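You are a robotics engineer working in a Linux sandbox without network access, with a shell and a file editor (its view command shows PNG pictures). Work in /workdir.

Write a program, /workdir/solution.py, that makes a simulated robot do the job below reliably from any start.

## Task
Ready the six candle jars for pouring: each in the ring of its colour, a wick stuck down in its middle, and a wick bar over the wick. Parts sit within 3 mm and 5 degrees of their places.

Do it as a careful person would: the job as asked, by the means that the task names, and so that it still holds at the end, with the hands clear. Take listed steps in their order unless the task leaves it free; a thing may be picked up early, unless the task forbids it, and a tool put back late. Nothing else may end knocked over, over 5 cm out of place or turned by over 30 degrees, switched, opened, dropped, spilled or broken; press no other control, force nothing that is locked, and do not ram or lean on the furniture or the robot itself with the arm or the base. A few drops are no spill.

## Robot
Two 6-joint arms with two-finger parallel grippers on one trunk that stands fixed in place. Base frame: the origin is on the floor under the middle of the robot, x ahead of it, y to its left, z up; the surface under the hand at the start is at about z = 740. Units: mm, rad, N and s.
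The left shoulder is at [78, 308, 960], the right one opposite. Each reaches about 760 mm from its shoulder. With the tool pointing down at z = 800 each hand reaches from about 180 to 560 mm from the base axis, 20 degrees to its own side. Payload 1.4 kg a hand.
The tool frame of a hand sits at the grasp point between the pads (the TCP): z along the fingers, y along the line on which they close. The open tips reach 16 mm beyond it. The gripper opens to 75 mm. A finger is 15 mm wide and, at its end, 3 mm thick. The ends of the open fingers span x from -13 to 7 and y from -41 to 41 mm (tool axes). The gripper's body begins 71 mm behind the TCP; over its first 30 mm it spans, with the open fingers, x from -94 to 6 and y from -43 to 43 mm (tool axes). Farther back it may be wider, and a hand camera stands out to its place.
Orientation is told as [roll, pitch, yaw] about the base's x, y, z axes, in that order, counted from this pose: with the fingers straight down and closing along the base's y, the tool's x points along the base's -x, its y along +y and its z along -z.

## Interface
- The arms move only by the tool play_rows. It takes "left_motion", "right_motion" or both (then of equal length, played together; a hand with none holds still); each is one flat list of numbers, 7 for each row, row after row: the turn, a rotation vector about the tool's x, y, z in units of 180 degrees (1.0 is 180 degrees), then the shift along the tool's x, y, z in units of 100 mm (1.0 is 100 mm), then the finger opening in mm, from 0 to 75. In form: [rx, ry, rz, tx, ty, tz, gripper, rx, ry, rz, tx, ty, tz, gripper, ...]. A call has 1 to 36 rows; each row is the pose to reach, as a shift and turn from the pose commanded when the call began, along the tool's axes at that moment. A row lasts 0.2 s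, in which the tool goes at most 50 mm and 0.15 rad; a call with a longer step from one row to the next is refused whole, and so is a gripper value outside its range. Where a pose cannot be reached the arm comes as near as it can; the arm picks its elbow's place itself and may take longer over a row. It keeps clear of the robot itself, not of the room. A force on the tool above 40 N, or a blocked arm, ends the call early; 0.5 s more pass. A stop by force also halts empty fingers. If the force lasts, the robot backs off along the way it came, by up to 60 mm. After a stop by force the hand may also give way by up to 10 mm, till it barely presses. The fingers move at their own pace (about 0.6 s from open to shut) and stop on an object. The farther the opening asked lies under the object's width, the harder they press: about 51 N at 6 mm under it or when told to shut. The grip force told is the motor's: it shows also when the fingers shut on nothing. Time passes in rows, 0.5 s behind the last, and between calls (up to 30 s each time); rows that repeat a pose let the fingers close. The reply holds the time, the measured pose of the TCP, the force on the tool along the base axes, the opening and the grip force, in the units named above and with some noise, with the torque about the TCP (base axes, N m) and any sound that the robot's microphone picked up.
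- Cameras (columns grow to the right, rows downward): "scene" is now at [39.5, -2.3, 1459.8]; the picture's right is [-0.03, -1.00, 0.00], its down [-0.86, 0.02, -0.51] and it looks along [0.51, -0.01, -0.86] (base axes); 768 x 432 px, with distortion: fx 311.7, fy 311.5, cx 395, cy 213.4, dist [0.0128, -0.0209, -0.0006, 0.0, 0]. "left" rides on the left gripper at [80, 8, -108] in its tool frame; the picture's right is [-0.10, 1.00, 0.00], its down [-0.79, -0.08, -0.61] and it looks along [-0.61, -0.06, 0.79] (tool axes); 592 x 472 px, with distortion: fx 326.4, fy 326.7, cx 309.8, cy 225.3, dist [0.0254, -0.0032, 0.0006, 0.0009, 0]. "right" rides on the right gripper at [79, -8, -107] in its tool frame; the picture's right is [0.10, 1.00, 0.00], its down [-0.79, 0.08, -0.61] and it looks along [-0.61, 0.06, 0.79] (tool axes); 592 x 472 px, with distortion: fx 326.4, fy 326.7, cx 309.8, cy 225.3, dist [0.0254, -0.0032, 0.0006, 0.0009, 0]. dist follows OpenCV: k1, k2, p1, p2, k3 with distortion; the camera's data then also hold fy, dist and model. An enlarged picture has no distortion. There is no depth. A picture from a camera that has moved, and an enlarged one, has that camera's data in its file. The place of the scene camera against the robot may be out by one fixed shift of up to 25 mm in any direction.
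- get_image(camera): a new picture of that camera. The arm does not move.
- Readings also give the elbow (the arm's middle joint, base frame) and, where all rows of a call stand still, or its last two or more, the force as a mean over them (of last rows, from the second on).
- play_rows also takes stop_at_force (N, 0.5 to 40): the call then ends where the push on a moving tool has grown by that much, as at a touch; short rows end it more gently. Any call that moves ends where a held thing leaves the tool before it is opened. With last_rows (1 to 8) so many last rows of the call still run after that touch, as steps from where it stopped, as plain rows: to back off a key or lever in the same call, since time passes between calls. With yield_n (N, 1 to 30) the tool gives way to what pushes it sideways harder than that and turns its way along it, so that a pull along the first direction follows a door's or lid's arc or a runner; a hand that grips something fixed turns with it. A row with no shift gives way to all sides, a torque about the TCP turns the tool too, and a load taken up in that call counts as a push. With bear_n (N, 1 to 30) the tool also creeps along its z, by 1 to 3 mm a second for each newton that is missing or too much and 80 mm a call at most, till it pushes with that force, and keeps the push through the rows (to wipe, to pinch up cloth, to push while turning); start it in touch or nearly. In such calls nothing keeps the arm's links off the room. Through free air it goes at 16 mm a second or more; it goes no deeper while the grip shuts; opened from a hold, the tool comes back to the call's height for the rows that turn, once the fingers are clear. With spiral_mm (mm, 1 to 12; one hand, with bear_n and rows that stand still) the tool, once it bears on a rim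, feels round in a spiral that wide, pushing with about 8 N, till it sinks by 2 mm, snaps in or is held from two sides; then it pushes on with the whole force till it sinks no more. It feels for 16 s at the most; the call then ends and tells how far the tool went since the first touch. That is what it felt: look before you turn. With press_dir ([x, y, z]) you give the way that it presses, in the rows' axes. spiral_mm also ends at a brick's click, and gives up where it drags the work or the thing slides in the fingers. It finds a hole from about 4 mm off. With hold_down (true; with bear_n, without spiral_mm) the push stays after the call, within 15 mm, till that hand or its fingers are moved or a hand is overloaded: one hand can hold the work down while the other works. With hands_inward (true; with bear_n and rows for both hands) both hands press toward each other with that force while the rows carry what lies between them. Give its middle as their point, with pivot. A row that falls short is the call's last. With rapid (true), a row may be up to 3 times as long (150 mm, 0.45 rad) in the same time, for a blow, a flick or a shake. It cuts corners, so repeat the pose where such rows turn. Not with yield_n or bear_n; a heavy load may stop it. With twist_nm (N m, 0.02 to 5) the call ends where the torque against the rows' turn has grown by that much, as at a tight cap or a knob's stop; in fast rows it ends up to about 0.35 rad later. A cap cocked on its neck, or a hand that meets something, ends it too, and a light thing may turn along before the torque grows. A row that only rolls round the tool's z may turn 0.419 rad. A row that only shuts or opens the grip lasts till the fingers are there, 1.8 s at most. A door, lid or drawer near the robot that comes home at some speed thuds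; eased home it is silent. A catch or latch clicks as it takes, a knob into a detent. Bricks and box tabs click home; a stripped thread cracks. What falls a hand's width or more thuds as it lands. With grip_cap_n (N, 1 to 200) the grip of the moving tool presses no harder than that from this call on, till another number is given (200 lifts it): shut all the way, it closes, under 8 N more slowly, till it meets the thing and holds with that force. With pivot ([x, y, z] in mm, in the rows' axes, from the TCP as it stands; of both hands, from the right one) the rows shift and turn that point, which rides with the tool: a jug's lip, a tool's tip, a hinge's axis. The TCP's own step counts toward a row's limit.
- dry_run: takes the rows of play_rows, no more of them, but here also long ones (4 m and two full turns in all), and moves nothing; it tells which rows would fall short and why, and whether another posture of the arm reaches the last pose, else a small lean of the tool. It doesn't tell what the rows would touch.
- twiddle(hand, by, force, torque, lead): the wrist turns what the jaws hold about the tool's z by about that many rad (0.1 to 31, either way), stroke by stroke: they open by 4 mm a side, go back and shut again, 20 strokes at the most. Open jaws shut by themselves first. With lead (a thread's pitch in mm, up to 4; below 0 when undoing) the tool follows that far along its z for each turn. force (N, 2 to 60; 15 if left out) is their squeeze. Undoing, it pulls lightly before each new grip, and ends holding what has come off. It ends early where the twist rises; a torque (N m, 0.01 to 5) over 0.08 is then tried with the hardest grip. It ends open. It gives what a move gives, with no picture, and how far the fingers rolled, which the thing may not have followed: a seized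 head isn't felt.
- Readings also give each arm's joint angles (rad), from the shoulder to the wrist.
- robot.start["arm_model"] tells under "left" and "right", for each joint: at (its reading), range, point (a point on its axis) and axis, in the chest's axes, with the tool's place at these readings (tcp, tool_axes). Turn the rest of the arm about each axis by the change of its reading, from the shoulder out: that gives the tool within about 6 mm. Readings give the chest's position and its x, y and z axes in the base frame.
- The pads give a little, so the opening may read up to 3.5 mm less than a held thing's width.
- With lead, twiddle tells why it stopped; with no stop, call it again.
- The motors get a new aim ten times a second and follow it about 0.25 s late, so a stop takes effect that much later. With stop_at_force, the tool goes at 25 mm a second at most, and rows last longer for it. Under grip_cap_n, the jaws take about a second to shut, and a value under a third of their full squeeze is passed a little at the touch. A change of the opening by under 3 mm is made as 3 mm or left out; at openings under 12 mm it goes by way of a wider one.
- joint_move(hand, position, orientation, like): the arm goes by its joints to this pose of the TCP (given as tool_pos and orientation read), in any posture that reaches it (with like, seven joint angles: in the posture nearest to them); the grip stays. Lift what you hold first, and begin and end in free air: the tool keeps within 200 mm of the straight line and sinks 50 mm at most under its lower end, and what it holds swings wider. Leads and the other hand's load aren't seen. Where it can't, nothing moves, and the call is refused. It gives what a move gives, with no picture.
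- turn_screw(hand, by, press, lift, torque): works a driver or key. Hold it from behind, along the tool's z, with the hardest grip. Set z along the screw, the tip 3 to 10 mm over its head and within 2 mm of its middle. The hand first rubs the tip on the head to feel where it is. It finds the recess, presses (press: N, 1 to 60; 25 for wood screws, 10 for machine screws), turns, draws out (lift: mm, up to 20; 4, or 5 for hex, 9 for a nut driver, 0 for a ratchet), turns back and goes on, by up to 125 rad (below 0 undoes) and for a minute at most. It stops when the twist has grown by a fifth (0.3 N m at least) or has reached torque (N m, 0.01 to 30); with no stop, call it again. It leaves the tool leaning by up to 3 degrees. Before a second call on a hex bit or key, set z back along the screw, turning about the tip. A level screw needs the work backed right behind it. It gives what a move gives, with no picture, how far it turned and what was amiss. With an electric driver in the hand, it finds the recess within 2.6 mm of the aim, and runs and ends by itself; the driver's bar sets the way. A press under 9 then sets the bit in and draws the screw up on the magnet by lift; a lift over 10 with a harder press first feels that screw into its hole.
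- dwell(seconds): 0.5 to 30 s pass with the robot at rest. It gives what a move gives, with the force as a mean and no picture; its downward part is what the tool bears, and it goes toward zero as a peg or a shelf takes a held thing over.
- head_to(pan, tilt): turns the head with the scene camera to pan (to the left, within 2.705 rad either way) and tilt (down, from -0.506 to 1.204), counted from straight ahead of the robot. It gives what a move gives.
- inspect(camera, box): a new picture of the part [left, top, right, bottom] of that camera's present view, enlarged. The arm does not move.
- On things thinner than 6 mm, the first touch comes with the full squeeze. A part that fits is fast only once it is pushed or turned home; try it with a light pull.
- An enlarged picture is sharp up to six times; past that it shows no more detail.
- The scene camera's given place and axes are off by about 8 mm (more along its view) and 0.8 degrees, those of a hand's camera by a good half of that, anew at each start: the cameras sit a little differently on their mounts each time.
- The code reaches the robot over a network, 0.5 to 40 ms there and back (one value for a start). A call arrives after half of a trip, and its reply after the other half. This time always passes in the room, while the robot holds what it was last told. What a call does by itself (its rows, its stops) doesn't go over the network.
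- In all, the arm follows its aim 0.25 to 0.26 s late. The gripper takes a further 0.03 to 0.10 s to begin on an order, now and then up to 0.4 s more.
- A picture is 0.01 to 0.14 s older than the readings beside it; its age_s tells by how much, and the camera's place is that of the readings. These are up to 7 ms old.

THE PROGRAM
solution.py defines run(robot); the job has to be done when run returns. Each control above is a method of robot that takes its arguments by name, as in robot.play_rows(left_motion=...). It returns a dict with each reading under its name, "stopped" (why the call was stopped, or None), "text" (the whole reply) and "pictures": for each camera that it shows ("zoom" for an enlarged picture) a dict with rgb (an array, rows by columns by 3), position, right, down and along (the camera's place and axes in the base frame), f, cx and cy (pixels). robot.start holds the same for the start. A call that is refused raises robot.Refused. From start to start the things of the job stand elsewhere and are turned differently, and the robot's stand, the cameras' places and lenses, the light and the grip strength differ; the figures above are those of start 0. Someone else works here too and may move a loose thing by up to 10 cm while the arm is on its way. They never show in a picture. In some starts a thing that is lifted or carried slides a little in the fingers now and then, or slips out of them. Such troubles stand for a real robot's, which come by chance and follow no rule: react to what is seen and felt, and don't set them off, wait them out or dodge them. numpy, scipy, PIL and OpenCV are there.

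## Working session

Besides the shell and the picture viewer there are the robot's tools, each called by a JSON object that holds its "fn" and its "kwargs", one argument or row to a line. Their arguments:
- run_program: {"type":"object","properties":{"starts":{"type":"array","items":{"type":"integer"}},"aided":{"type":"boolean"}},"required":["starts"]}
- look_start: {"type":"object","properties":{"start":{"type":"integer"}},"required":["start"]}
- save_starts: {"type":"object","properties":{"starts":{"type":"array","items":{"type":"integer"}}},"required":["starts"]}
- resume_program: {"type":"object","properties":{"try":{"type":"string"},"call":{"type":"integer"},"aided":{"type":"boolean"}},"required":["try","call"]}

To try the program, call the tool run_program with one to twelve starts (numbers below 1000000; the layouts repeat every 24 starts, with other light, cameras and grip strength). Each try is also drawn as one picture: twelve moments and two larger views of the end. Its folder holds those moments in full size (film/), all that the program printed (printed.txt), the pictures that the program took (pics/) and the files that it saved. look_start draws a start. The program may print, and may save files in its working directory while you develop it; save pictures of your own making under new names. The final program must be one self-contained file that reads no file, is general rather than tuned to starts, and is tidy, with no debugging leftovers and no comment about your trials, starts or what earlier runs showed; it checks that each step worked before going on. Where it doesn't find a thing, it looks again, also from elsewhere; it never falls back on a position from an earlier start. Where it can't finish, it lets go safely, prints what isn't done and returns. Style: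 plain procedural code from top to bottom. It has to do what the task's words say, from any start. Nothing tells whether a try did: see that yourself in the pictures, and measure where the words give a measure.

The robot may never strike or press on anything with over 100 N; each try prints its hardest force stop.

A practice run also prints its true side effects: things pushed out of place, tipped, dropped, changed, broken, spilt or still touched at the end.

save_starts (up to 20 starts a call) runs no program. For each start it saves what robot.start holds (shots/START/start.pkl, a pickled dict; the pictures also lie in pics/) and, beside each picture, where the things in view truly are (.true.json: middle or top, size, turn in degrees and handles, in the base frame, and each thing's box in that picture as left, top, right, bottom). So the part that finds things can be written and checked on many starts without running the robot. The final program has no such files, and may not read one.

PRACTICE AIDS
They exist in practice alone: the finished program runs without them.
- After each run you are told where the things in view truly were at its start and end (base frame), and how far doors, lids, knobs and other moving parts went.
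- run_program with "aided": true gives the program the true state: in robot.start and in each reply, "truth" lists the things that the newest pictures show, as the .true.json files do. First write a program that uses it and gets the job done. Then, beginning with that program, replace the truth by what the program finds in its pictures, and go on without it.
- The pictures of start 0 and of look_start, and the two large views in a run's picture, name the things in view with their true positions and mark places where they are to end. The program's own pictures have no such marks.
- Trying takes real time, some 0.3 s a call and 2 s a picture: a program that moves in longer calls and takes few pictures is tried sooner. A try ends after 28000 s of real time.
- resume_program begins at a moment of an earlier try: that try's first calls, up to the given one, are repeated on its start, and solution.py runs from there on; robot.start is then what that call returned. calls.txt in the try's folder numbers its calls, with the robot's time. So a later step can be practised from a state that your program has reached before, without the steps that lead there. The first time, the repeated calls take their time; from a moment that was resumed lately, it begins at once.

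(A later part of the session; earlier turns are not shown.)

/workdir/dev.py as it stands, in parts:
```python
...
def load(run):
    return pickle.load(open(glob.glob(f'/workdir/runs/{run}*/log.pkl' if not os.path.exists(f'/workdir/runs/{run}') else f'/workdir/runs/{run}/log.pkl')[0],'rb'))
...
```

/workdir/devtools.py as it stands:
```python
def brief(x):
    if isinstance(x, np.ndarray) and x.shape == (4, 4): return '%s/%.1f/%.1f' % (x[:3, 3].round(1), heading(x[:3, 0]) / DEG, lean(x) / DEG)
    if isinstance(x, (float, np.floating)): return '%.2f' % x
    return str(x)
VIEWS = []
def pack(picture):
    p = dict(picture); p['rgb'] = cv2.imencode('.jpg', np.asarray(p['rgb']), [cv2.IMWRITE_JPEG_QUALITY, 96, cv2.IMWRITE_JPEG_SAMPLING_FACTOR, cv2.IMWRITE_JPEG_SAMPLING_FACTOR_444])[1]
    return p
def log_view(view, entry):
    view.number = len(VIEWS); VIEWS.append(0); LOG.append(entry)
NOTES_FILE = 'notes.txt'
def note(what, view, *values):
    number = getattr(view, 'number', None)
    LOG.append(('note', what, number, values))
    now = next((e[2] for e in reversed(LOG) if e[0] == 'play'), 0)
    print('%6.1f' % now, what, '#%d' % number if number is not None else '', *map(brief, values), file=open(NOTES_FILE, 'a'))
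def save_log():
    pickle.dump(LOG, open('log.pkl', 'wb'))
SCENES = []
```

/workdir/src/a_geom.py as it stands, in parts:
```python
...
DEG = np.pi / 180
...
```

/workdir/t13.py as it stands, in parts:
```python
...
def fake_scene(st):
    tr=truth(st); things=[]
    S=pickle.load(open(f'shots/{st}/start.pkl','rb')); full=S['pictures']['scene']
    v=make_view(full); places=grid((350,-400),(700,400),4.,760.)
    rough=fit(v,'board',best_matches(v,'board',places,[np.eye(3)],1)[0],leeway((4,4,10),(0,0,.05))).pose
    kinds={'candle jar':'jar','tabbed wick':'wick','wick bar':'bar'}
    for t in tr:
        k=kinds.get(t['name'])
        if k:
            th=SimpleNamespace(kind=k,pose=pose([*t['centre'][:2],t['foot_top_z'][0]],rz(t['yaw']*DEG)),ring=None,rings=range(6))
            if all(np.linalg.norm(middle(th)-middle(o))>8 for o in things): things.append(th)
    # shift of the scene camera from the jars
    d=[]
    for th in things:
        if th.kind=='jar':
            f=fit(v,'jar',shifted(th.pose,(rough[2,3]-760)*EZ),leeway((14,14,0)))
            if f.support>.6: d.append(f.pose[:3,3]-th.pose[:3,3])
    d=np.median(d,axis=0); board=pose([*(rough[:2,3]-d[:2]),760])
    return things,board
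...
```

{"fn": "run_program", "kwargs": {
  "starts": [0,1,3,7,11,13,14,15,16,17,18,21],
  "aided": true
}}

```text
start 0: the program ran to its end; ended at 664 s after 480 calls; force stops 0; side effects: none; picture: runs/041_start0/film.png
truly, at the start (base frame, mm): candle jar middle [517.0, 211.0, 770.0], turned -45.0 degrees; tabbed wick middle [377.0, -306.0, 789.0], turned -108.0 degrees; wick bar middle [559.0, -293.0, 747.0], turned 13.0 degrees; candle jar middle [303.0, -108.0, 770.0], turned 122.0 degrees; tabbed wick middle [359.0, -363.0, 789.0], turned -108.0 degrees; wick bar middle [562.0, -372.0, 747.0], turned 5.0 degrees; candle jar middle [685.0, 166.0, 770.0], turned -120.0 degrees; tabbed wick middle [340.0, -420.0, 789.0], turned -108.0 degrees; wick bar middle [663.0, -318.0, 747.0], turned -85.0 degrees; candle jar middle [578.0, 342.0, 770.0], turned -28.0 degrees; tabbed wick middle [434.0, -324.0, 789.0], turned -108.0 degrees; wick bar middle [560.0, -430.0, 747.0], turned 10.0 degrees; candle jar middle [350.0, 404.0, 770.0], turned -88.0 degrees; tabbed wick middle [416.0, -381.0, 789.0], turned -108.0 degrees; wick bar middle [656.0, -503.0, 747.0], turned -13.0 degrees; candle jar middle [402.0, 80.0, 770.0], turned 150.0 degrees
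truly, at the end (base frame, mm): candle jar middle [473.0, -19.0, 782.0], turned -72.0 degrees; tabbed wick middle [377.0, -306.0, 789.0], turned -108.0 degrees; wick bar middle [559.0, -293.0, 747.0], turned 13.0 degrees; candle jar middle [566.0, -203.0, 782.0], turned 87.0 degrees; tabbed wick middle [358.0, -363.0, 789.0], turned -108.0 degrees; wick bar middle [562.0, -372.0, 747.0], turned 5.0 degrees; candle jar middle [474.0, -202.0, 782.0], turned -162.0 degrees; tabbed wick middle [565.0, -216.0, 802.0], turned -61.0 degrees; wick bar middle [663.0, -318.0, 747.0], turned -85.0 degrees; candle jar middle [566.0, -18.0, 782.0], turned -65.0 degrees; tabbed wick middle [468.0, -190.0, 802.0], turned -117.0 degrees; wick bar middle [560.0, -430.0, 747.0], turned 10.0 degrees; candle jar middle [350.0, 404.0, 770.0], turned -88.0 degrees; wick bar middle [656.0, -503.0, 747.0], turned -13.0 degrees; candle jar middle [402.0, 80.0, 770.0], turned 150.0 degrees; tabbed wick middle [566.0, -19.0, 802.0], turned -57.0 degrees
9 A r0 r f[1 0 8][-6 -3  2] d[-1 -2 -2][ 0 -1  0] ['jar'] -> ['jar']
17 B r2 r f[ 2  0 15][ 6  1 10] d[-3 -2 -4][-1 -1 -2] [ 0  0 20] t0/0 -> [ -1 -13  20] t0/0
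22 C r3 r f[-2 -1 20][-2 -1 20] d[-1 -2 -4][ -7  -6 -20] [ 1  0 20] t0/0 -> [-9 10 20] t0/0
13 A r5 r f[ 0  0 13][3 1 2] d[ 0  0 -1][0 0 0] [-1  0 20] t0/0 -> [-6 12 20] t0/0

start 1: the program ran to its end; ended at 611 s after 452 calls; force stops 0; side effects: none; picture: runs/041_start1/film.png
truly, at the start (base frame, mm): candle jar middle [377.0, 417.0, 770.0], turned 139.0 degrees; tabbed wick middle [415.0, -225.0, 789.0], turned -104.0 degrees; wick bar middle [698.0, -96.0, 747.0], turned 92.0 degrees; candle jar middle [529.0, 289.0, 770.0], turned -10.0 degrees; tabbed wick middle [400.0, -284.0, 789.0], turned -104.0 degrees; wick bar middle [657.0, -237.0, 747.0], turned 137.0 degrees; candle jar middle [614.0, 201.0, 770.0], turned -56.0 degrees; tabbed wick middle [386.0, -342.0, 789.0], turned -104.0 degrees; wick bar middle [589.0, -311.0, 747.0], turned -9.0 degrees; candle jar middle [500.0, 462.0, 770.0], turned 94.0 degrees; tabbed wick middle [473.0, -240.0, 789.0], turned -104.0 degrees; wick bar middle [707.0, -319.0, 747.0], turned -27.0 degrees; candle jar middle [623.0, 329.0, 770.0], turned 147.0 degrees; tabbed wick middle [458.0, -298.0, 789.0], turned -104.0 degrees; wick bar middle [571.0, -372.0, 747.0], turned 30.0 degrees; candle jar middle [312.0, 291.0, 770.0], turned -55.0 degrees
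truly, at the end (base frame, mm): candle jar middle [474.0, 82.0, 783.0], turned 76.0 degrees; wick bar middle [698.0, -96.0, 747.0], turned 92.0 degrees; candle jar middle [565.0, -103.0, 782.0], turned -49.0 degrees; wick bar middle [657.0, -237.0, 747.0], turned 137.0 degrees; candle jar middle [566.0, 82.0, 782.0], turned -69.0 degrees; tabbed wick middle [386.0, -342.0, 789.0], turned -104.0 degrees; wick bar middle [589.0, -311.0, 747.0], turned -9.0 degrees; candle jar middle [474.0, -102.0, 782.0], turned 28.0 degrees; tabbed wick middle [569.0, -116.0, 802.0], turned -95.0 degrees; wick bar middle [707.0, -319.0, 747.0], turned -27.0 degrees; candle jar middle [623.0, 329.0, 770.0], turned 147.0 degrees; tabbed wick middle [479.0, -115.0, 802.0], turned -36.0 degrees; wick bar middle [571.0, -372.0, 747.0], turned 30.0 degrees; candle jar middle [312.0, 291.0, 770.0], turned -55.0 degrees; tabbed wick middle [444.0, -356.0, 789.0], turned -104.0 degrees; wick bar middle [600.0, -486.0, 747.0], turned 149.0 degrees
13 C r0 l f[ 0  0 13][ 0  0 13] d[-5  1 -5][-13   6 -17] [ 1  0 20] t0/0 -> [ 2  0 20] t0/0
9 A r2 r f[1 0 9][7 3 2] d[-2  0 -2][-3  0  1] [-1  1 20] t0/0 -> [  4 -13  20] t0/0
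17 B r3 r f[ 0 -2 16][-4 -3  6] d[-6 -2 -6][ -8  -7 -10] [-1  0 20] t0/0 -> [ -8 -10  20] t2/2
22 C r5 r f[ 2  1 22][ 2  1 22] d[-2  1 -4][ -7  -1 -17] [ 1  0 20] t0/0 -> [  5 -13  20] t0/0

start 3: the program ran to its end; ended at 660 s after 488 calls; force stops 0; side effects: none; picture: runs/041_start3/film.png
truly, at the start (base frame, mm): candle jar middle [319.0, 328.0, 770.0], turned -21.0 degrees; tabbed wick middle [345.0, -209.0, 789.0], turned -109.0 degrees; wick bar middle [600.0, -210.0, 747.0], turned -5.0 degrees; candle jar middle [355.0, 40.0, 770.0], turned -156.0 degrees; tabbed wick middle [326.0, -266.0, 789.0], turned -109.0 degrees; wick bar middle [568.0, -252.0, 747.0], turned -1.0 degrees; candle jar middle [493.0, 372.0, 770.0], turned -174.0 degrees; tabbed wick middle [306.0, -323.0, 789.0], turned -109.0 degrees; wick bar middle [521.0, -307.0, 747.0], turned 15.0 degrees; candle jar middle [505.0, 233.0, 770.0], turned -49.0 degrees; tabbed wick middle [402.0, -229.0, 789.0], turned -109.0 degrees; wick bar middle [504.0, -383.0, 747.0], turned -24.0 degrees; candle jar middle [728.0, 324.0, 770.0], turned -63.0 degrees; tabbed wick middle [383.0, -286.0, 789.0], turned -109.0 degrees; wick bar middle [674.0, -332.0, 747.0], turned -17.0 degrees; candle jar middle [635.0, 302.0, 770.0], turned 92.0 degrees
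truly, at the end (base frame, mm): candle jar middle [474.0, 82.0, 782.0], turned -68.0 degrees; tabbed wick middle [566.0, 82.0, 802.0], turned -75.0 degrees; wick bar middle [600.0, -210.0, 747.0], turned -5.0 degrees; candle jar middle [566.0, -102.0, 782.0], turned 177.0 degrees; tabbed wick middle [467.0, -90.0, 802.0], turned -104.0 degrees; wick bar middle [568.0, -252.0, 747.0], turned -1.0 degrees; candle jar middle [474.0, -102.0, 782.0], turned 134.0 degrees; tabbed wick middle [306.0, -323.0, 789.0], turned -109.0 degrees; wick bar middle [521.0, -307.0, 747.0], turned 15.0 degrees; candle jar middle [566.0, 82.0, 782.0], turned -67.0 degrees; tabbed wick middle [558.0, -91.0, 802.0], turned -113.0 degrees; wick bar middle [504.0, -383.0, 747.0], turned -24.0 degrees; candle jar middle [728.0, 324.0, 770.0], turned -63.0 degrees; tabbed wick middle [475.0, 82.0, 802.0], turned -37.0 degrees; wick bar middle [674.0, -332.0, 747.0], turned -17.0 degrees; candle jar middle [635.0, 302.0, 770.0], turned 92.0 degrees
17 A r0 l f[ 2  0 17][-2  0  4] d[-4  3 -4][-2  1 -1] [ 0  0 20] t0/0 -> [ 0  0 20] t0/0
9 B r2 r f[-2 -1 10][-3 -1  5] d[-2 -1 -2][-4 -1 -3] [-1  0 20] t0/0 -> [-8 11 20] t0/0
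Setback: stopped in row 11 (right hand): the arm was blocked; the commanded pose is now the measured one.
22 C r3 l f[-2  1 20][-2  1 20] d[-1  2 -3][-11   6 -20] [ 1 -1 20] t0/0 -> [ 1  0 20] t0/0
13 A r5 r f[ 1  1 11][-7 -3  1] d[-1 -1 -2][ 0  0 -1] [ 1  0 20] t0/0 -> [-7 12 20] t0/0

start 7: the program ran to its end; ended at 720 s after 529 calls; force stops 0; side effects: none; picture: runs/041_start7/film.png
truly, at the start (base frame, mm): candle jar middle [484.0, 341.0, 770.0], turned -21.0 degrees; tabbed wick middle [317.0, -314.0, 789.0], turned -62.0 degrees; wick bar middle [655.0, -245.0, 747.0], turned 67.0 degrees; candle jar middle [343.0, -86.0, 770.0], turned 168.0 degrees; tabbed wick middle [346.0, -367.0, 789.0], turned -62.0 degrees; wick bar middle [623.0, -328.0, 747.0], turned 3.0 degrees; candle jar middle [331.0, 228.0, 770.0], turned 113.0 degrees; tabbed wick middle [374.0, -420.0, 789.0], turned -62.0 degrees; wick bar middle [621.0, -405.0, 747.0], turned -14.0 degrees; candle jar middle [574.0, 190.0, 770.0], turned -110.0 degrees; tabbed wick middle [370.0, -285.0, 789.0], turned -62.0 degrees; wick bar middle [715.0, -415.0, 747.0], turned 22.0 degrees; candle jar middle [444.0, 196.0, 770.0], turned 40.0 degrees; tabbed wick middle [399.0, -338.0, 789.0], turned -62.0 degrees; wick bar middle [548.0, -536.0, 747.0], turned -85.0 degrees; candle jar middle [717.0, 336.0, 770.0], turned -58.0 degrees
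truly, at the end (base frame, mm): candle jar middle [473.0, -18.0, 782.0], turned -62.0 degrees; tabbed wick middle [479.0, -30.0, 802.0], turned -16.0 degrees; wick bar middle [655.0, -245.0, 747.0], turned 67.0 degrees; candle jar middle [566.0, -202.0, 782.0], turned 143.0 degrees; tabbed wick middle [560.0, -190.0, 802.0], turned -59.0 degrees; wick bar middle [623.0, -328.0, 747.0], turned 3.0 degrees; candle jar middle [566.0, -18.0, 783.0], turned 79.0 degrees; tabbed wick middle [345.0, 219.0, 784.0], turned 18.0 degrees; wick bar middle [621.0, -405.0, 747.0], turned -14.0 degrees; candle jar middle [474.0, -202.0, 782.0], turned -131.0 degrees; tabbed wick middle [470.0, -190.0, 802.0], turned -57.0 degrees; wick bar middle [715.0, -415.0, 747.0], turned 22.0 degrees; candle jar middle [444.0, 196.0, 770.0], turned 40.0 degrees; tabbed wick middle [365.0, -162.0, 784.0], turned -36.0 degrees; wick bar middle [548.0, -536.0, 747.0], turned -85.0 degrees; candle jar middle [717.0, 336.0, 770.0], turned -58.0 degrees
Setback: stopped in row 11 (right hand): the arm was blocked; the commanded pose is now the measured one.
Setback: stopped in row 11 (right hand): the arm was blocked; the commanded pose is now the measured one.
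Setback: stopped in row 11 (right hand): the arm was blocked; the commanded pose is now the measured one.
22 A r0 ? ['jar'] -> ['jar']
22 A 0 ? ERR AttributeError("'NoneType' object has no attribute 'good' and no __dict__ for se
13 B r2 r f[-1  0 12][-6 -1  6] d[-5 -2 -6][-4 -1 -2] [-1  0 20] t0/0 -> [-7 12 20] t0/0
9 C r3 r f[ 2 -1 12][ 2 -1 12] d[-1  0 -2][-4 -2 -2] [ 0  1 20] t0/0 -> [  6 -12  20] t0/0
17 A r5 r f[ 4  1 16][-5 -1  3] d[-1 -1 -4][ 0  0 -2] [-1  1 20] t0/0 -> [-4 12 20] t0/0

start 11: the program ran to its end; ended at 625 s after 459 calls; force stops 0; side effects: none; picture: runs/041_start11/film.png
truly, at the start (base frame, mm): candle jar middle [539.0, 214.0, 770.0], turned 8.0 degrees; tabbed wick middle [307.0, -359.0, 789.0], turned -62.0 degrees; wick bar middle [605.0, -281.0, 747.0], turned 17.0 degrees; candle jar middle [269.0, -62.0, 770.0], turned 53.0 degrees; tabbed wick middle [335.0, -412.0, 789.0], turned -62.0 degrees; wick bar middle [573.0, -361.0, 747.0], turned 36.0 degrees; candle jar middle [423.0, 101.0, 770.0], turned 62.0 degrees; tabbed wick middle [363.0, -466.0, 789.0], turned -62.0 degrees; wick bar middle [674.0, -386.0, 747.0], turned -129.0 degrees; candle jar middle [560.0, 113.0, 770.0], turned -16.0 degrees; tabbed wick middle [360.0, -331.0, 789.0], turned -62.0 degrees; wick bar middle [584.0, -446.0, 747.0], turned 11.0 degrees; candle jar middle [477.0, 406.0, 770.0], turned 146.0 degrees; tabbed wick middle [388.0, -385.0, 789.0], turned -62.0 degrees; wick bar middle [634.0, -489.0, 747.0], turned 4.0 degrees; candle jar middle [290.0, 178.0, 770.0], turned 40.0 degrees
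truly, at the end (base frame, mm): candle jar middle [475.0, -18.0, 782.0], turned -20.0 degrees; tabbed wick middle [563.0, -188.0, 802.0], turned -13.0 degrees; wick bar middle [605.0, -281.0, 747.0], turned 17.0 degrees; candle jar middle [201.0, -127.0, 770.0], turned 61.0 degrees; tabbed wick middle [475.0, -201.0, 802.0], turned -13.0 degrees; wick bar middle [573.0, -361.0, 747.0], turned 36.0 degrees; candle jar middle [565.0, -18.0, 782.0], turned 43.0 degrees; tabbed wick middle [363.0, -466.0, 789.0], turned -62.0 degrees; wick bar middle [674.0, -386.0, 747.0], turned -129.0 degrees; candle jar middle [475.0, -202.0, 782.0], turned -26.0 degrees; wick bar middle [584.0, -446.0, 747.0], turned 11.0 degrees; candle jar middle [477.0, 406.0, 770.0], turned 146.0 degrees; tabbed wick middle [388.0, -385.0, 789.0], turned -62.0 degrees; wick bar middle [634.0, -489.0, 747.0], turned 4.0 degrees; candle jar middle [565.0, -202.0, 782.0], turned -11.0 degrees; tabbed wick middle [563.0, -19.0, 802.0], turned -13.0 degrees
13 B r0 r f[ 4  3 12][6 4 6] d[-5  0 -6][-11  -5  -6] ['jar'] -> ['jar']
Setback: the jar is not where it was.
17 C r2 r f[ 4  2 15][ 4  2 15] d[-3 -1 -6][-13  -3 -16] [-1  0 20] t0/0 -> [-2 14 20] t0/0
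9 A r3 r f[3 3 9][3 3 0] d[-1  0 -2][1 1 0] [ 0  0 20] t0/0 -> [-10  10  20] t0/0
22 B r5 r f[ 1  1 19][-3  0 10] d[-3  0 -5][-3 -1 -1] [ 1  1 20] t0/0 -> [ 0  1 20] t0/0

start 13: the program ran to its end; ended at 631 s after 474 calls; force stops 0; side effects: none; picture: runs/041_start13/film.png
truly, at the start (base frame, mm): candle jar middle [332.0, 167.0, 770.0], turned -111.0 degrees; tabbed wick middle [384.0, -149.0, 789.0], turned -81.0 degrees; wick bar middle [672.0, -64.0, 747.0], turned 101.0 degrees; candle jar middle [447.0, 333.0, 770.0], turned -16.0 degrees; tabbed wick middle [393.0, -208.0, 789.0], turned -81.0 degrees; wick bar middle [570.0, -119.0, 747.0], turned 8.0 degrees; tabbed wick middle [402.0, -268.0, 789.0], turned -81.0 degrees; wick bar middle [663.0, -168.0, 747.0], turned 8.0 degrees; candle jar middle [545.0, 492.0, 770.0], turned 179.0 degrees; tabbed wick middle [443.0, -140.0, 789.0], turned -81.0 degrees; wick bar middle [550.0, -191.0, 747.0], turned 20.0 degrees; candle jar middle [277.0, 269.0, 770.0], turned 47.0 degrees; tabbed wick middle [452.0, -199.0, 789.0], turned -81.0 degrees; wick bar middle [653.0, -224.0, 747.0], turned -26.0 degrees; candle jar middle [610.0, 308.0, 770.0], turned 128.0 degrees; tabbed wick middle [461.0, -259.0, 789.0], turned -81.0 degrees
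truly, at the end (base frame, mm): candle jar middle [332.0, 167.0, 770.0], turned -111.0 degrees; wick bar middle [672.0, -64.0, 747.0], turned 101.0 degrees; candle jar middle [447.0, 333.0, 770.0], turned -16.0 degrees; wick bar middle [570.0, -119.0, 747.0], turned 8.0 degrees; candle jar middle [567.0, 182.0, 782.0], turned 102.0 degrees; tabbed wick middle [462.0, 5.0, 802.0], turned -56.0 degrees; wick bar middle [663.0, -168.0, 747.0], turned 8.0 degrees; candle jar middle [474.0, -2.0, 782.0], turned 122.0 degrees; tabbed wick middle [559.0, 9.0, 802.0], turned -58.0 degrees; wick bar middle [550.0, -191.0, 747.0], turned 20.0 degrees; candle jar middle [475.0, 181.0, 782.0], turned 20.0 degrees; tabbed wick middle [452.0, -199.0, 789.0], turned -81.0 degrees; wick bar middle [653.0, -224.0, 747.0], turned -26.0 degrees; candle jar middle [567.0, -2.0, 782.0], turned 96.0 degrees; tabbed wick middle [461.0, -259.0, 789.0], turned -81.0 degrees; wick bar middle [633.0, -380.0, 747.0], turned 7.0 degrees
22 B r0 l f[-2  0 21][-4  0 10] d[-3  4 -4][-11   5 -13] [-3  0 20] t2/2 -> [ -8 -11  20] t0/0
9 C r2 l f[0 1 9][0 1 9] d[-1  2 -2][-10   7 -12] [ 1  0 20] t0/0 -> [-8 11 20] t0/0
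13 A r3 l f[-1  0 12][-2  1  2] d[-2  3 -2][0 1 0] [-1 -1 20] t0/0 -> ['jar']
17 B r5 r f[ 0 -1 16][2 2 8] d[-2 -3 -3][-3 -3 -2] [-1 -1 20] t0/0 -> [-12   7  20] t0/0

start 14: the program ran to its end; ended at 531 s after 357 calls; force stops 1, the hardest at 40 N; side effects: cd wick3 is still touched; cd jar3 is still touched; picture: runs/041_start14/film.png
truly, at the start (base frame, mm): candle jar middle [549.0, 404.0, 770.0], turned -126.0 degrees; tabbed wick middle [369.0, -234.0, 789.0], turned -83.0 degrees; wick bar middle [684.0, -144.0, 747.0], turned 1.0 degrees; candle jar middle [362.0, 60.0, 770.0], turned 170.0 degrees; tabbed wick middle [376.0, -293.0, 789.0], turned -83.0 degrees; wick bar middle [558.0, -215.0, 747.0], turned 12.0 degrees; candle jar middle [415.0, 508.0, 770.0], turned 18.0 degrees; tabbed wick middle [384.0, -353.0, 789.0], turned -83.0 degrees; wick bar middle [608.0, -286.0, 747.0], turned 33.0 degrees; candle jar middle [480.0, 244.0, 770.0], turned 167.0 degrees; tabbed wick middle [429.0, -227.0, 789.0], turned -83.0 degrees; wick bar middle [573.0, -361.0, 747.0], turned 1.0 degrees; candle jar middle [603.0, 279.0, 770.0], turned -35.0 degrees; tabbed wick middle [436.0, -286.0, 789.0], turned -83.0 degrees; wick bar middle [651.0, -408.0, 747.0], turned 5.0 degrees; candle jar middle [694.0, 19.0, 770.0], turned 106.0 degrees
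truly, at the end (base frame, mm): candle jar middle [498.0, 408.0, 768.0], turned -88.0 degrees; tabbed wick middle [264.0, 354.0, 1127.0], turned -9.0 degrees; candle jar middle [566.0, -103.0, 782.0], turned 141.0 degrees; wick bar middle [558.0, -215.0, 747.0], turned 12.0 degrees; candle jar middle [415.0, 508.0, 770.0], turned 18.0 degrees; wick bar middle [608.0, -286.0, 747.0], turned 33.0 degrees; candle jar middle [270.0, 356.0, 1108.0], turned 172.0 degrees; tabbed wick middle [476.0, 83.0, 868.0], turned -52.0 degrees; wick bar middle [573.0, -361.0, 747.0], turned 1.0 degrees; candle jar middle [599.0, 281.0, 770.0], turned -39.0 degrees; wick bar middle [651.0, -408.0, 747.0], turned 5.0 degrees; candle jar middle [694.0, 19.0, 770.0], turned 106.0 degrees; tabbed wick middle [325.0, 204.0, 746.0], turned 104.0 degrees; wick bar middle [519.0, -501.0, 747.0], turned 2.0 degrees; leaflet middle [847.0, -42.0, 873.0], turned -90.0 degrees; wick plate middle [406.0, -289.0, 742.0], turned -83.0 degrees
Setback: stopped in row 11 (left hand): the arm was blocked; the commanded pose is now the measured one.
Setback: stopped in row 2 (left hand): the force on the tool passed its limit at 40 N (the readings are from after the stop); the commanded pose is now the measured one.
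Setback: the jar is not seen in its ring.
22 C 0 ? ERR Trouble('the jar is not seen at its ring')
13 A r2 r f[ 4  2 12][1 0 3] d[-1 -1 -3][-3 -2 -2] [-1  0 20] t0/0 -> [-1  1 20] t0/0
Setback: the fingers do not get down to the jar.
Setback: the jar is not where it was.
Setback: the jar is not where it was.
Setback: the wick is not where it was.
9 B 3 ? ERR AttributeError("'NoneType' object has no attribute 'pose'")

start 15: the program ran to its end; ended at 720 s after 525 calls; force stops 0; side effects: none; picture: runs/041_start15/film.png
truly, at the start (base frame, mm): candle jar middle [490.0, 427.0, 770.0], turned 42.0 degrees; tabbed wick middle [340.0, -319.0, 789.0], turned -79.0 degrees; wick bar middle [651.0, -232.0, 747.0], turned 39.0 degrees; candle jar middle [362.0, 60.0, 770.0], turned 123.0 degrees; tabbed wick middle [352.0, -378.0, 789.0], turned -79.0 degrees; wick bar middle [529.0, -252.0, 747.0], turned 31.0 degrees; candle jar middle [729.0, 254.0, 770.0], turned -43.0 degrees; tabbed wick middle [364.0, -437.0, 789.0], turned -79.0 degrees; wick bar middle [622.0, -314.0, 747.0], turned -16.0 degrees; candle jar middle [573.0, 157.0, 770.0], turned -108.0 degrees; tabbed wick middle [399.0, -308.0, 789.0], turned -79.0 degrees; wick bar middle [617.0, -399.0, 747.0], turned -168.0 degrees; candle jar middle [322.0, 197.0, 770.0], turned -120.0 degrees; tabbed wick middle [411.0, -366.0, 789.0], turned -79.0 degrees; wick bar middle [555.0, -497.0, 747.0], turned -36.0 degrees; candle jar middle [592.0, 347.0, 770.0], turned -70.0 degrees
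truly, at the end (base frame, mm): candle jar middle [475.0, 31.0, 782.0], turned -7.0 degrees; tabbed wick middle [340.0, -319.0, 789.0], turned -79.0 degrees; wick bar middle [651.0, -232.0, 747.0], turned 39.0 degrees; candle jar middle [566.0, -152.0, 782.0], turned 90.0 degrees; tabbed wick middle [352.0, -378.0, 789.0], turned -79.0 degrees; wick bar middle [529.0, -252.0, 747.0], turned 31.0 degrees; candle jar middle [473.0, -152.0, 782.0], turned -85.0 degrees; tabbed wick middle [364.0, -437.0, 789.0], turned -79.0 degrees; wick bar middle [622.0, -314.0, 747.0], turned -16.0 degrees; candle jar middle [567.0, 32.0, 782.0], turned -120.0 degrees; wick bar middle [617.0, -399.0, 747.0], turned -168.0 degrees; candle jar middle [322.0, 197.0, 770.0], turned -120.0 degrees; tabbed wick middle [472.0, -152.0, 802.0], turned -45.0 degrees; wick bar middle [555.0, -497.0, 747.0], turned -36.0 degrees; candle jar middle [592.0, 347.0, 770.0], turned -70.0 degrees; tabbed wick middle [560.0, -140.0, 802.0], turned -46.0 degrees
Setback: stopped in row 11 (right hand): the arm was blocked; the commanded pose is now the measured one.
Setback: stopped in row 11 (left hand): the arm was blocked; the commanded pose is now the measured one.
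Setback: stopped in row 11 (left hand): the arm was blocked; the commanded pose is now the measured one.
22 C r0 ? ['jar'] -> ['jar']
22 C 0 ? ERR AttributeError("'NoneType' object has no attribute 'good' and no __dict__ for se
13 A r2 r f[-2  0 11][2 2 3] d[-4 -1 -4][-2 -1 -1] ['jar'] -> ['jar']
9 B r3 l f[1 0 8][0 1 5] d[ 0  1 -1][-2  2 -2] [ 1  0 20] t0/0 -> [ -7 -11  20] t0/0
17 C r5 r f[ 2  2 16][ 2  2 16] d[-1 -1 -3][-5 -3 -7] [ 0  0 20] t0/0 -> [-1  0 20] t0/0

start 16: the program ran to its end; ended at 510 s after 381 calls; force stops 0; side effects: cd jar0 is still touched; picture: runs/041_start16/film.png
truly, at the start (base frame, mm): candle jar middle [344.0, 462.0, 770.0], turned 42.0 degrees; tabbed wick middle [329.0, -221.0, 789.0], turned -62.0 degrees; wick bar middle [627.0, -186.0, 747.0], turned 49.0 degrees; candle jar middle [317.0, -76.0, 770.0], turned 70.0 degrees; tabbed wick middle [357.0, -274.0, 789.0], turned -62.0 degrees; wick bar middle [605.0, -255.0, 747.0], turned -3.0 degrees; candle jar middle [363.0, 83.0, 770.0], turned 102.0 degrees; tabbed wick middle [385.0, -328.0, 789.0], turned -62.0 degrees; wick bar middle [537.0, -328.0, 747.0], turned -1.0 degrees; candle jar middle [755.0, 247.0, 770.0], turned 170.0 degrees; tabbed wick middle [383.0, -193.0, 789.0], turned -62.0 degrees; wick bar middle [751.0, -310.0, 747.0], turned -147.0 degrees; candle jar middle [529.0, 338.0, 770.0], turned 68.0 degrees; tabbed wick middle [410.0, -247.0, 789.0], turned -62.0 degrees; wick bar middle [592.0, -520.0, 747.0], turned 112.0 degrees; candle jar middle [320.0, 297.0, 770.0], turned -97.0 degrees
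truly, at the end (base frame, mm): candle jar middle [476.0, 82.0, 796.0], turned -22.0 degrees; tabbed wick middle [558.0, -92.0, 802.0], turned -72.0 degrees; wick bar middle [627.0, -186.0, 747.0], turned 49.0 degrees; candle jar middle [566.0, -102.0, 782.0], turned 52.0 degrees; tabbed wick middle [357.0, -274.0, 789.0], turned -62.0 degrees; wick bar middle [605.0, -255.0, 747.0], turned -3.0 degrees; candle jar middle [567.0, 82.0, 782.0], turned 113.0 degrees; tabbed wick middle [385.0, -327.0, 789.0], turned -62.0 degrees; wick bar middle [537.0, -328.0, 747.0], turned -1.0 degrees; tabbed wick middle [560.0, 70.0, 802.0], turned -33.0 degrees; wick bar middle [751.0, -310.0, 747.0], turned -147.0 degrees; tabbed wick middle [467.0, 71.0, 816.0], turned -1.0 degrees; wick bar middle [592.0, -520.0, 747.0], turned 112.0 degrees; candle jar middle [320.0, 297.0, 770.0], turned -97.0 degrees; tabbed wick middle [438.0, -300.0, 789.0], turned -62.0 degrees; wick bar middle [558.0, -395.0, 747.0], turned -17.0 degrees
13 A r0 l f[ 1 -1 11][-7  3  2] d[-4  2 -5][-2  1 -1] [ 0  1 20] t0/0 -> [ -7 -12  20] t0/0
9 B r2 r f[-3 -2  9][-1 -1  3] d[-2 -1 -2][-2 -1 -1] [ 0  0 20] t0/0 -> [-8 10 20] t0/0
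Setback: stopped in row 11 (right hand): the arm was blocked; the commanded pose is now the measured one.
22 C 3 l f[ 1 -2 22][ 1 -2 22] d[ -5   3 -10][ -9   6 -18] ERR Trouble('the jar is not seen in the hand')

start 17: the program ran to its end; ended at 609 s after 439 calls; force stops 0; side effects: none; picture: runs/041_start17/film.png
truly, at the start (base frame, mm): candle jar middle [642.0, 70.0, 770.0], turned -38.0 degrees; tabbed wick middle [301.0, -217.0, 789.0], turned -78.0 degrees; wick bar middle [610.0, -190.0, 747.0], turned 37.0 degrees; candle jar middle [605.0, 404.0, 770.0], turned -96.0 degrees; tabbed wick middle [314.0, -276.0, 789.0], turned -78.0 degrees; wick bar middle [490.0, -199.0, 747.0], turned -22.0 degrees; candle jar middle [442.0, 461.0, 770.0], turned 73.0 degrees; tabbed wick middle [327.0, -334.0, 789.0], turned -78.0 degrees; wick bar middle [726.0, -263.0, 747.0], turned 81.0 degrees; candle jar middle [503.0, 213.0, 770.0], turned -20.0 degrees; tabbed wick middle [360.0, -204.0, 789.0], turned -78.0 degrees; wick bar middle [519.0, -372.0, 747.0], turned -44.0 degrees; candle jar middle [406.0, 315.0, 770.0], turned -154.0 degrees; tabbed wick middle [372.0, -263.0, 789.0], turned -78.0 degrees; wick bar middle [672.0, -380.0, 747.0], turned -90.0 degrees; candle jar middle [359.0, -43.0, 770.0], turned -91.0 degrees
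truly, at the end (base frame, mm): candle jar middle [642.0, 70.0, 770.0], turned -38.0 degrees; tabbed wick middle [568.0, 95.0, 802.0], turned -61.0 degrees; wick bar middle [610.0, -190.0, 747.0], turned 37.0 degrees; candle jar middle [605.0, 404.0, 770.0], turned -96.0 degrees; tabbed wick middle [559.0, -90.0, 802.0], turned -72.0 degrees; wick bar middle [490.0, -199.0, 747.0], turned -22.0 degrees; candle jar middle [566.0, 81.0, 782.0], turned 28.0 degrees; tabbed wick middle [327.0, -334.0, 789.0], turned -78.0 degrees; wick bar middle [726.0, -263.0, 747.0], turned 81.0 degrees; candle jar middle [474.0, -102.0, 783.0], turned -52.0 degrees; tabbed wick middle [479.0, 95.0, 802.0], turned -63.0 degrees; wick bar middle [519.0, -372.0, 747.0], turned -44.0 degrees; candle jar middle [474.0, 82.0, 782.0], turned 147.0 degrees; tabbed wick middle [372.0, -262.0, 789.0], turned -78.0 degrees; wick bar middle [672.0, -380.0, 747.0], turned -90.0 degrees; candle jar middle [567.0, -102.0, 782.0], turned -108.0 degrees
22 A r0 l f[-4  0 21][-6  3  3] d[-6  2 -5][-4  2 -1] [ 2 -2 20] t0/0 -> [ 2 14 20] t0/0
17 B r2 r f[-2 -1 16][-5 -3  9] d[-3 -2 -4][-7 -2 -7] [ 1  0 20] t0/0 -> [-8 12 20] t0/0
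9 C r3 r f[-1  0  9][-1  0  9] d[-2 -2 -2][ -6  -6 -10] [ 0 -2 20] t0/0 -> [ 5 13 20] t0/0
13 A r5 r f[-1  0 13][-5 -2  5] d[-1 -2 -2][-1 -1 -1] ['jar'] -> ['jar']

start 18: the program ran to its end; ended at 570 s after 412 calls; force stops 1, the hardest at 40 N; side effects: cd jar5 is still touched; picture: runs/041_start18/film.png
truly, at the start (base frame, mm): candle jar middle [555.0, 288.0, 770.0], turned -143.0 degrees; tabbed wick middle [351.0, -175.0, 789.0], turned -79.0 degrees; wick bar middle [658.0, -114.0, 747.0], turned 115.0 degrees; candle jar middle [462.0, 288.0, 770.0], turned -87.0 degrees; tabbed wick middle [362.0, -234.0, 789.0], turned -79.0 degrees; wick bar middle [519.0, -167.0, 747.0], turned -12.0 degrees; candle jar middle [249.0, 349.0, 770.0], turned -148.0 degrees; tabbed wick middle [373.0, -293.0, 789.0], turned -79.0 degrees; wick bar middle [714.0, -186.0, 747.0], turned 3.0 degrees; tabbed wick middle [410.0, -164.0, 789.0], turned -79.0 degrees; wick bar middle [537.0, -253.0, 747.0], turned 9.0 degrees; candle jar middle [565.0, 521.0, 770.0], turned -149.0 degrees; tabbed wick middle [421.0, -223.0, 789.0], turned -79.0 degrees; wick bar middle [642.0, -268.0, 747.0], turned 2.0 degrees; candle jar middle [459.0, 463.0, 770.0], turned -140.0 degrees; tabbed wick middle [432.0, -282.0, 789.0], turned -79.0 degrees
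truly, at the end (base frame, mm): candle jar middle [473.0, 133.0, 782.0], turned -154.0 degrees; tabbed wick middle [567.0, 131.0, 802.0], turned -40.0 degrees; wick bar middle [658.0, -114.0, 747.0], turned 115.0 degrees; candle jar middle [462.0, 288.0, 770.0], turned -87.0 degrees; tabbed wick middle [414.0, -210.0, 750.0], turned -61.0 degrees; wick bar middle [519.0, -167.0, 747.0], turned -12.0 degrees; candle jar middle [475.0, -52.0, 782.0], turned 85.0 degrees; tabbed wick middle [431.0, -295.0, 750.0], turned -93.0 degrees; wick bar middle [714.0, -186.0, 747.0], turned 3.0 degrees; candle jar middle [565.0, 132.0, 782.0], turned -16.0 degrees; tabbed wick middle [266.0, -351.0, 1117.0], turned -121.0 degrees; wick bar middle [537.0, -253.0, 747.0], turned 9.0 degrees; candle jar middle [565.0, 521.0, 770.0], turned -149.0 degrees; tabbed wick middle [476.0, -207.0, 748.0], turned -72.0 degrees; wick bar middle [642.0, -268.0, 747.0], turned 2.0 degrees; candle jar middle [271.0, -352.0, 1098.0], turned 114.0 degrees
22 B r0 l f[ 4 -2 20][ 1  0 11] d[-6  4 -8][-9  4 -7] [ 2 -1 20] t0/0 -> [ 2 -1 20] t0/0
Setback: stopped in row 2 (right hand): the force on the tool passed its limit at 40 N (the readings are from after the stop); the commanded pose is now the measured one.
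Setback: the wick is not where it was.
Setback: the wick is not where it was.
17 C 2 ? ERR Trouble('the jar is not seen at its ring')
Setback: the jar is not where it was.
Setback: the wick is not where it was.
Setback: the wick is not where it was.
Setback: the wick is not where it was.
9 A r3 ? ['jar'] -> ['jar']
9 A 3 ? ERR AttributeError("'NoneType' object has no attribute 'good' and no __dict__ for se
13 B 5 ? ERR AttributeError("'NoneType' object has no attribute 'thing'")

start 21: the program ran to its end; ended at 640 s after 468 calls; force stops 0; side effects: none; picture: runs/041_start21/film.png
truly, at the start (base frame, mm): candle jar middle [652.0, 183.0, 770.0], turned 42.0 degrees; tabbed wick middle [327.0, -180.0, 789.0], turned -70.0 degrees; wick bar middle [667.0, -193.0, 747.0], turned -84.0 degrees; candle jar middle [376.0, 29.0, 770.0], turned -102.0 degrees; tabbed wick middle [347.0, -237.0, 789.0], turned -70.0 degrees; wick bar middle [601.0, -258.0, 747.0], turned 17.0 degrees; candle jar middle [564.0, 369.0, 770.0], turned -176.0 degrees; tabbed wick middle [367.0, -293.0, 789.0], turned -70.0 degrees; wick bar middle [533.0, -208.0, 747.0], turned -6.0 degrees; candle jar middle [490.0, 194.0, 770.0], turned 13.0 degrees; tabbed wick middle [383.0, -160.0, 789.0], turned -70.0 degrees; wick bar middle [687.0, -337.0, 747.0], turned 175.0 degrees; candle jar middle [267.0, 403.0, 770.0], turned 16.0 degrees; tabbed wick middle [403.0, -217.0, 789.0], turned -70.0 degrees; wick bar middle [575.0, -395.0, 747.0], turned -23.0 degrees; candle jar middle [367.0, 259.0, 770.0], turned -103.0 degrees
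truly, at the end (base frame, mm): candle jar middle [652.0, 183.0, 770.0], turned 42.0 degrees; wick bar middle [667.0, -193.0, 747.0], turned -84.0 degrees; candle jar middle [567.0, -102.0, 782.0], turned -126.0 degrees; tabbed wick middle [347.0, -238.0, 789.0], turned -71.0 degrees; wick bar middle [601.0, -258.0, 747.0], turned 17.0 degrees; candle jar middle [566.0, 81.0, 782.0], turned 153.0 degrees; tabbed wick middle [367.0, -294.0, 789.0], turned -71.0 degrees; wick bar middle [533.0, -208.0, 747.0], turned -6.0 degrees; candle jar middle [474.0, -102.0, 782.0], turned -18.0 degrees; tabbed wick middle [558.0, -91.0, 802.0], turned -74.0 degrees; wick bar middle [687.0, -337.0, 747.0], turned 175.0 degrees; candle jar middle [473.0, 82.0, 782.0], turned -54.0 degrees; wick bar middle [575.0, -395.0, 747.0], turned -23.0 degrees; candle jar middle [367.0, 259.0, 770.0], turned -103.0 degrees; tabbed wick middle [475.0, -101.0, 802.0], turned -50.0 degrees; wick bar middle [600.0, -485.0, 747.0], turned 15.0 degrees
17 C r0 l f[ 0 -1 16][ 0 -1 16] d[-4  1 -6][-14   6 -18] [ 0  0 20] t0/0 -> [ 0  0 20] t0/0
13 A r2 r f[-3 -1 12][-6 -2  2] d[-4 -2 -5][-4 -2  0] [-3 -2 20] t0/0 -> [-9 10 20] t0/0
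Setback: stopped in row 11 (right hand): the arm was blocked; the commanded pose is now the measured one.
22 B r3 l f[-1  1 22][-2  1 10] d[-1  0 -6][-2  1 -2] [ 2 -2 20] t0/0 -> [ 1 -2 20] t0/0
9 C r5 r f[-1  1  8][-1  1  8] d[ 0 -1 -2][-2 -1 -3] ['jar'] -> ['jar']
```

```bash
cd /workdir; cat > t46.py <<'E'
from dev import *
import re
rows=[]
for run in sorted(glob.glob('runs/041_*'),key=lambda s:int(s.split('start')[1])):
    L=load(os.path.basename(run)); st=int(run.split('start')[1])
    out=[l for l in open(run+'/printed.txt') if re.match(r'\d+ [ABC] ',l)]
    T0=pickle.load(open(f'shots/{st}/start.pkl','rb')) if 0 else None
    P=[(i,e) for i,e in enumerate(L) if e[0]=='play']
    # wick moves
    moves=[(i,e[3]) for i,e in enumerate(L) if e[0]=='note' and e[1]=='MOVE']
    for n,(i,m) in enumerate(moves):
        if m[0]!='wick': continue
        j=moves[n+1][0] if n+1<len(moves) else len(L)
        jm=[x for k,x in moves[:n] if x[0]=='jar' and x[2]==m[2]]
        seq=[e for k,e in P if i<k<j]
        rel=[k for k in range(1,len(seq)) if seq[k-1][6]<4 and seq[k][6]>10 and seq[k][1]==m[3]]
        if not rel: continue
        k=rel[0]; at=m[6][:3,3]
        def near(e,name):
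            c=[t for t in (e[8].get('truth') or []) if name in t['name'] and np.linalg.norm(np.array(t['centre'][:2])-at[:2])<25 and t['centre'][2]>775]
            return c[0] if c else None
        s=''
        for e in seq[k-3:k+2]:
            w,J=near(e,'wick' if 0 else 'tabbed'),near(e,'jar')
            s+=' %s'%('-' if not(w and J) else '%d,%d,%d/%d'%(*np.subtract(w['centre'],J['centre'])[:2],w['foot_top_z'][0],w['tilt']))
        w,J=near(seq[k],'tabbed'),near(seq[k],'jar')
        print(st,'r%d'%m[2],m[3][0],'wick from',m[1][:2,3].round(),'jar from',jm[-1][1][:2,3].round() if jm else None,'yaws',w and w['yaw'],J and J['yaw'],'tilt %d'%(np.arccos(-m[6][2,2])/DEG),s)
E
python3 t46.py
```

```text
0 r0 r wick from [ 408. -444.] jar from [575. 338.] yaws None -65.0 tilt 32  - - - - -
0 r2 r wick from [ 350. -426.] jar from [ 308. -115.] yaws -74.0 87.0 tilt 25  0,0,759/1 0,0,758/1 0,0,758/1 0,0,758/0 0,0,758/0
0 r3 r wick from [ 426. -387.] jar from [517. 207.] yaws -63.0 -72.0 tilt 14  0,0,760/0 1,0,758/0 1,0,757/0 1,0,758/0 1,0,758/0
0 r5 r wick from [ 443. -329.] jar from [686. 165.] yaws -92.0 -158.0 tilt 4  -1,1,758/1 -1,0,758/0 -1,0,758/0 -1,0,758/0 -1,0,758/0
1 r0 l wick from [ 407. -226.] jar from [610. 199.] yaws -70.0 -69.0 tilt 40  2,0,761/0 2,0,758/1 2,0,758/1 1,0,758/0 1,0,758/0
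1 r2 r wick from [ 464. -240.] jar from [526. 288.] yaws -90.0 -48.0 tilt 25  0,1,758/0 -1,1,758/0 -1,1,758/0 -1,1,758/0 -1,1,758/0
1 r3 r wick from [ 392. -284.] jar from [375. 418.] yaws -61.0 76.0 tilt 32  -1,0,759/0 -1,0,758/0 -1,0,758/0 -1,0,758/0 -1,0,758/0
1 r5 r wick from [ 449. -297.] jar from [498. 462.] yaws -49.0 28.0 tilt 4  2,0,761/1 2,0,758/1 2,0,758/1 1,0,758/0 1,0,758/0
3 r0 l wick from [ 366. -199.] jar from [520. 244.] yaws -71.0 -64.0 tilt 32  0,0,758/1 0,0,758/1 -1,0,758/1 0,0,758/0 0,0,758/0
3 r2 r wick from [ 422. -219.] jar from [372.  51.] yaws -100.0 177.0 tilt 25  0,0,758/1 0,0,758/1 0,0,758/1 -1,0,758/0 -1,0,758/0
3 r3 r wick from [ 403. -275.] jar from [334. 338.] yaws None -69.0 tilt 32  - - - - -
3 r3 l wick from [270. 151.] jar from [334. 338.] yaws -40.0 -70.0 tilt 14  2,-2,762/0 1,-1,758/0 1,-1,758/0 1,-1,758/0 1,-1,758/0
3 r5 r wick from [ 346. -257.] jar from [508. 384.] yaws -91.0 134.0 tilt 14  1,1,758/0 1,1,758/0 1,1,758/0 1,0,758/0 1,0,758/0
7 r0 r wick from [ 451. -399.] jar from [358. 220.] yaws None None tilt 32  - - - - -
7 r0 r wick from [ 398. -427.] jar from [358. 220.] yaws None None tilt 32  - - - - -
7 r0 r wick from [ 423. -346.] jar from [358. 220.] yaws None None tilt 32  - - - - -
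7 r2 r wick from [ 370. -375.] jar from [369. -94.] yaws None None tilt 14  - - - - -
7 r3 r wick from [ 343. -323.] jar from [512. 332.] yaws None None tilt 14  - - - - -
7 r5 r wick from [ 396. -295.] jar from [602. 182.] yaws None None tilt 4  - - - - -
11 r0 r wick from [ 419. -417.] jar from [421. 122.] yaws None 43.0 tilt 32  - - - - -
11 r2 r wick from [ 310. -341.] jar from [289. 197.] yaws -26.0 -11.0 tilt 14  4,1,767/0 1,1,758/1 0,1,758/0 -1,0,758/0 -1,0,758/0
11 r3 r wick from [ 363. -312.] jar from [537. 235.] yaws -24.0 -20.0 tilt 14  1,0,758/1 1,0,758/1 1,0,758/1 0,0,758/0 0,0,758/0
11 r5 r wick from [ 338. -393.] jar from [559. 134.] yaws -13.0 -26.0 tilt 4  1,1,758/0 1,1,758/0 1,1,758/0 1,1,758/0 1,1,758/0
13 r0 l wick from [ 394. -119.] jar from [471. 607.] yaws None None tilt 25  - - - - -
13 r2 l wick from [ 452. -110.] jar from [622. 338.] yaws None None tilt 40  - - - - -
13 r3 l wick from [ 403. -178.] jar from [289. 300.] yaws None None tilt 40  - - - - -
13 r5 r wick from [ 410. -237.] jar from [559. 523.] yaws None None tilt 25  - - - - -
14 r0 l wick from [ 369. -222.] jar from [474. 257.] yaws None 151.0 tilt 40  - - - - -
14 r0 l wick from [349. 191.] jar from [474. 257.] yaws -31.0 150.0 tilt 32  2,-1,767/1 1,-1,758/0 1,-1,758/0 -3,1,761/13 -3,1,761/13
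14 r0 r wick from [ 443. -332.] jar from [474. 257.] yaws None None tilt 46  - - - - -
14 r2 r wick from [ 435. -272.] jar from [359.  72.] yaws -65.0 141.0 tilt 25  -1,0,758/0 -1,0,758/0 -1,0,758/0 -1,0,758/0 -1,0,758/0
15 r0 r wick from [ 400. -299.] jar from [575. 166.] yaws None -121.0 tilt 40  - - - - -
15 r0 l wick from [432. 170.] jar from [575. 166.] yaws None -121.0 tilt 32  - - - - -
15 r0 l wick from [451. 250.] jar from [575. 166.] yaws None -121.0 tilt 32  - - - - -
15 r2 r wick from [ 424. -416.] jar from [364.  69.] yaws None 90.0 tilt 25  - - - - -
15 r3 l wick from [451. 251.] jar from [493. 436.] yaws -40.0 -8.0 tilt 14  1,-1,758/0 1,-1,758/0 1,-1,758/0 1,0,758/0 1,0,758/0
15 r5 r wick from [ 412. -357.] jar from [731. 263.] yaws -46.0 -86.0 tilt 4  2,1,765/0 0,0,758/1 0,0,758/0 0,0,758/0 0,0,758/0
16 r0 l wick from [ 414. -188.] jar from [385.  89.] yaws -29.0 113.0 tilt 32  1,0,758/1 0,0,758/1 0,0,758/1 0,1,758/0 0,1,758/0
16 r2 r wick from [ 361. -217.] jar from [344. -72.] yaws None None tilt 25  - - - - -
16 r3 r wick from [ 442. -239.] jar from [357. 467.] yaws None -28.0 tilt 32  - - - - -
16 r3 l wick from [352. 151.] jar from [357. 467.] yaws -8.0 None tilt 4  1,0,759/0 0,0,758/1 0,0,758/1 - -
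17 r0 l wick from [ 323. -220.] jar from [466. 458.] yaws -37.0 28.0 tilt 32  2,-1,758/1 2,-2,757/1 2,-2,758/1 2,-2,758/0 2,-2,758/0
17 r2 r wick from [ 336. -279.] jar from [381. -46.] yaws -62.0 -108.0 tilt 25  1,0,758/1 1,0,758/1 1,0,758/1 1,0,758/0 1,0,758/0
17 r3 r wick from [ 382. -207.] jar from [430. 312.] yaws -53.0 147.0 tilt 32  1,-1,758/0 1,-1,758/0 1,-1,758/0 0,-2,758/0 0,-2,758/0
17 r5 r wick from [ 406. -324.] jar from [527. 210.] yaws None -52.0 tilt 14  - - - - -
18 r0 l wick from [ 333. -159.] jar from [663. 379.] yaws -40.0 -16.0 tilt 25  2,-1,758/0 2,-1,758/0 2,-1,758/0 2,-1,758/0 2,-1,758/0
18 r2 r wick from [ 392. -148.] jar from [446. 480.] yaws -76.0 158.0 tilt 32  2,1,768/1 0,0,758/0 0,0,758/0 -5,-2,761/15 -6,-2,761/16
21 r0 l wick from [ 340. -160.] jar from [578. 388.] yaws -32.0 153.0 tilt 25  2,-1,766/1 1,0,758/0 0,0,758/0 0,0,758/0 0,0,758/0
21 r2 r wick from [ 397. -140.] jar from [390.  49.] yaws None -126.0 tilt 25  -1,-1,758/1 -2,-1,758/1 -2,-1,758/1 - -
21 r3 r wick from [ 417. -198.] jar from [281. 423.] yaws None -54.0 tilt 32  - - - - -
21 r3 l wick from [330.  90.] jar from [281. 423.] yaws -16.0 -54.0 tilt 4  1,-2,758/0 2,-2,758/0 1,-2,758/0 2,-2,758/0 2,-2,758/0
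21 r5 r wick from [ 436. -254.] jar from [504. 214.] yaws None -18.0 tilt 4  - - - - -
```

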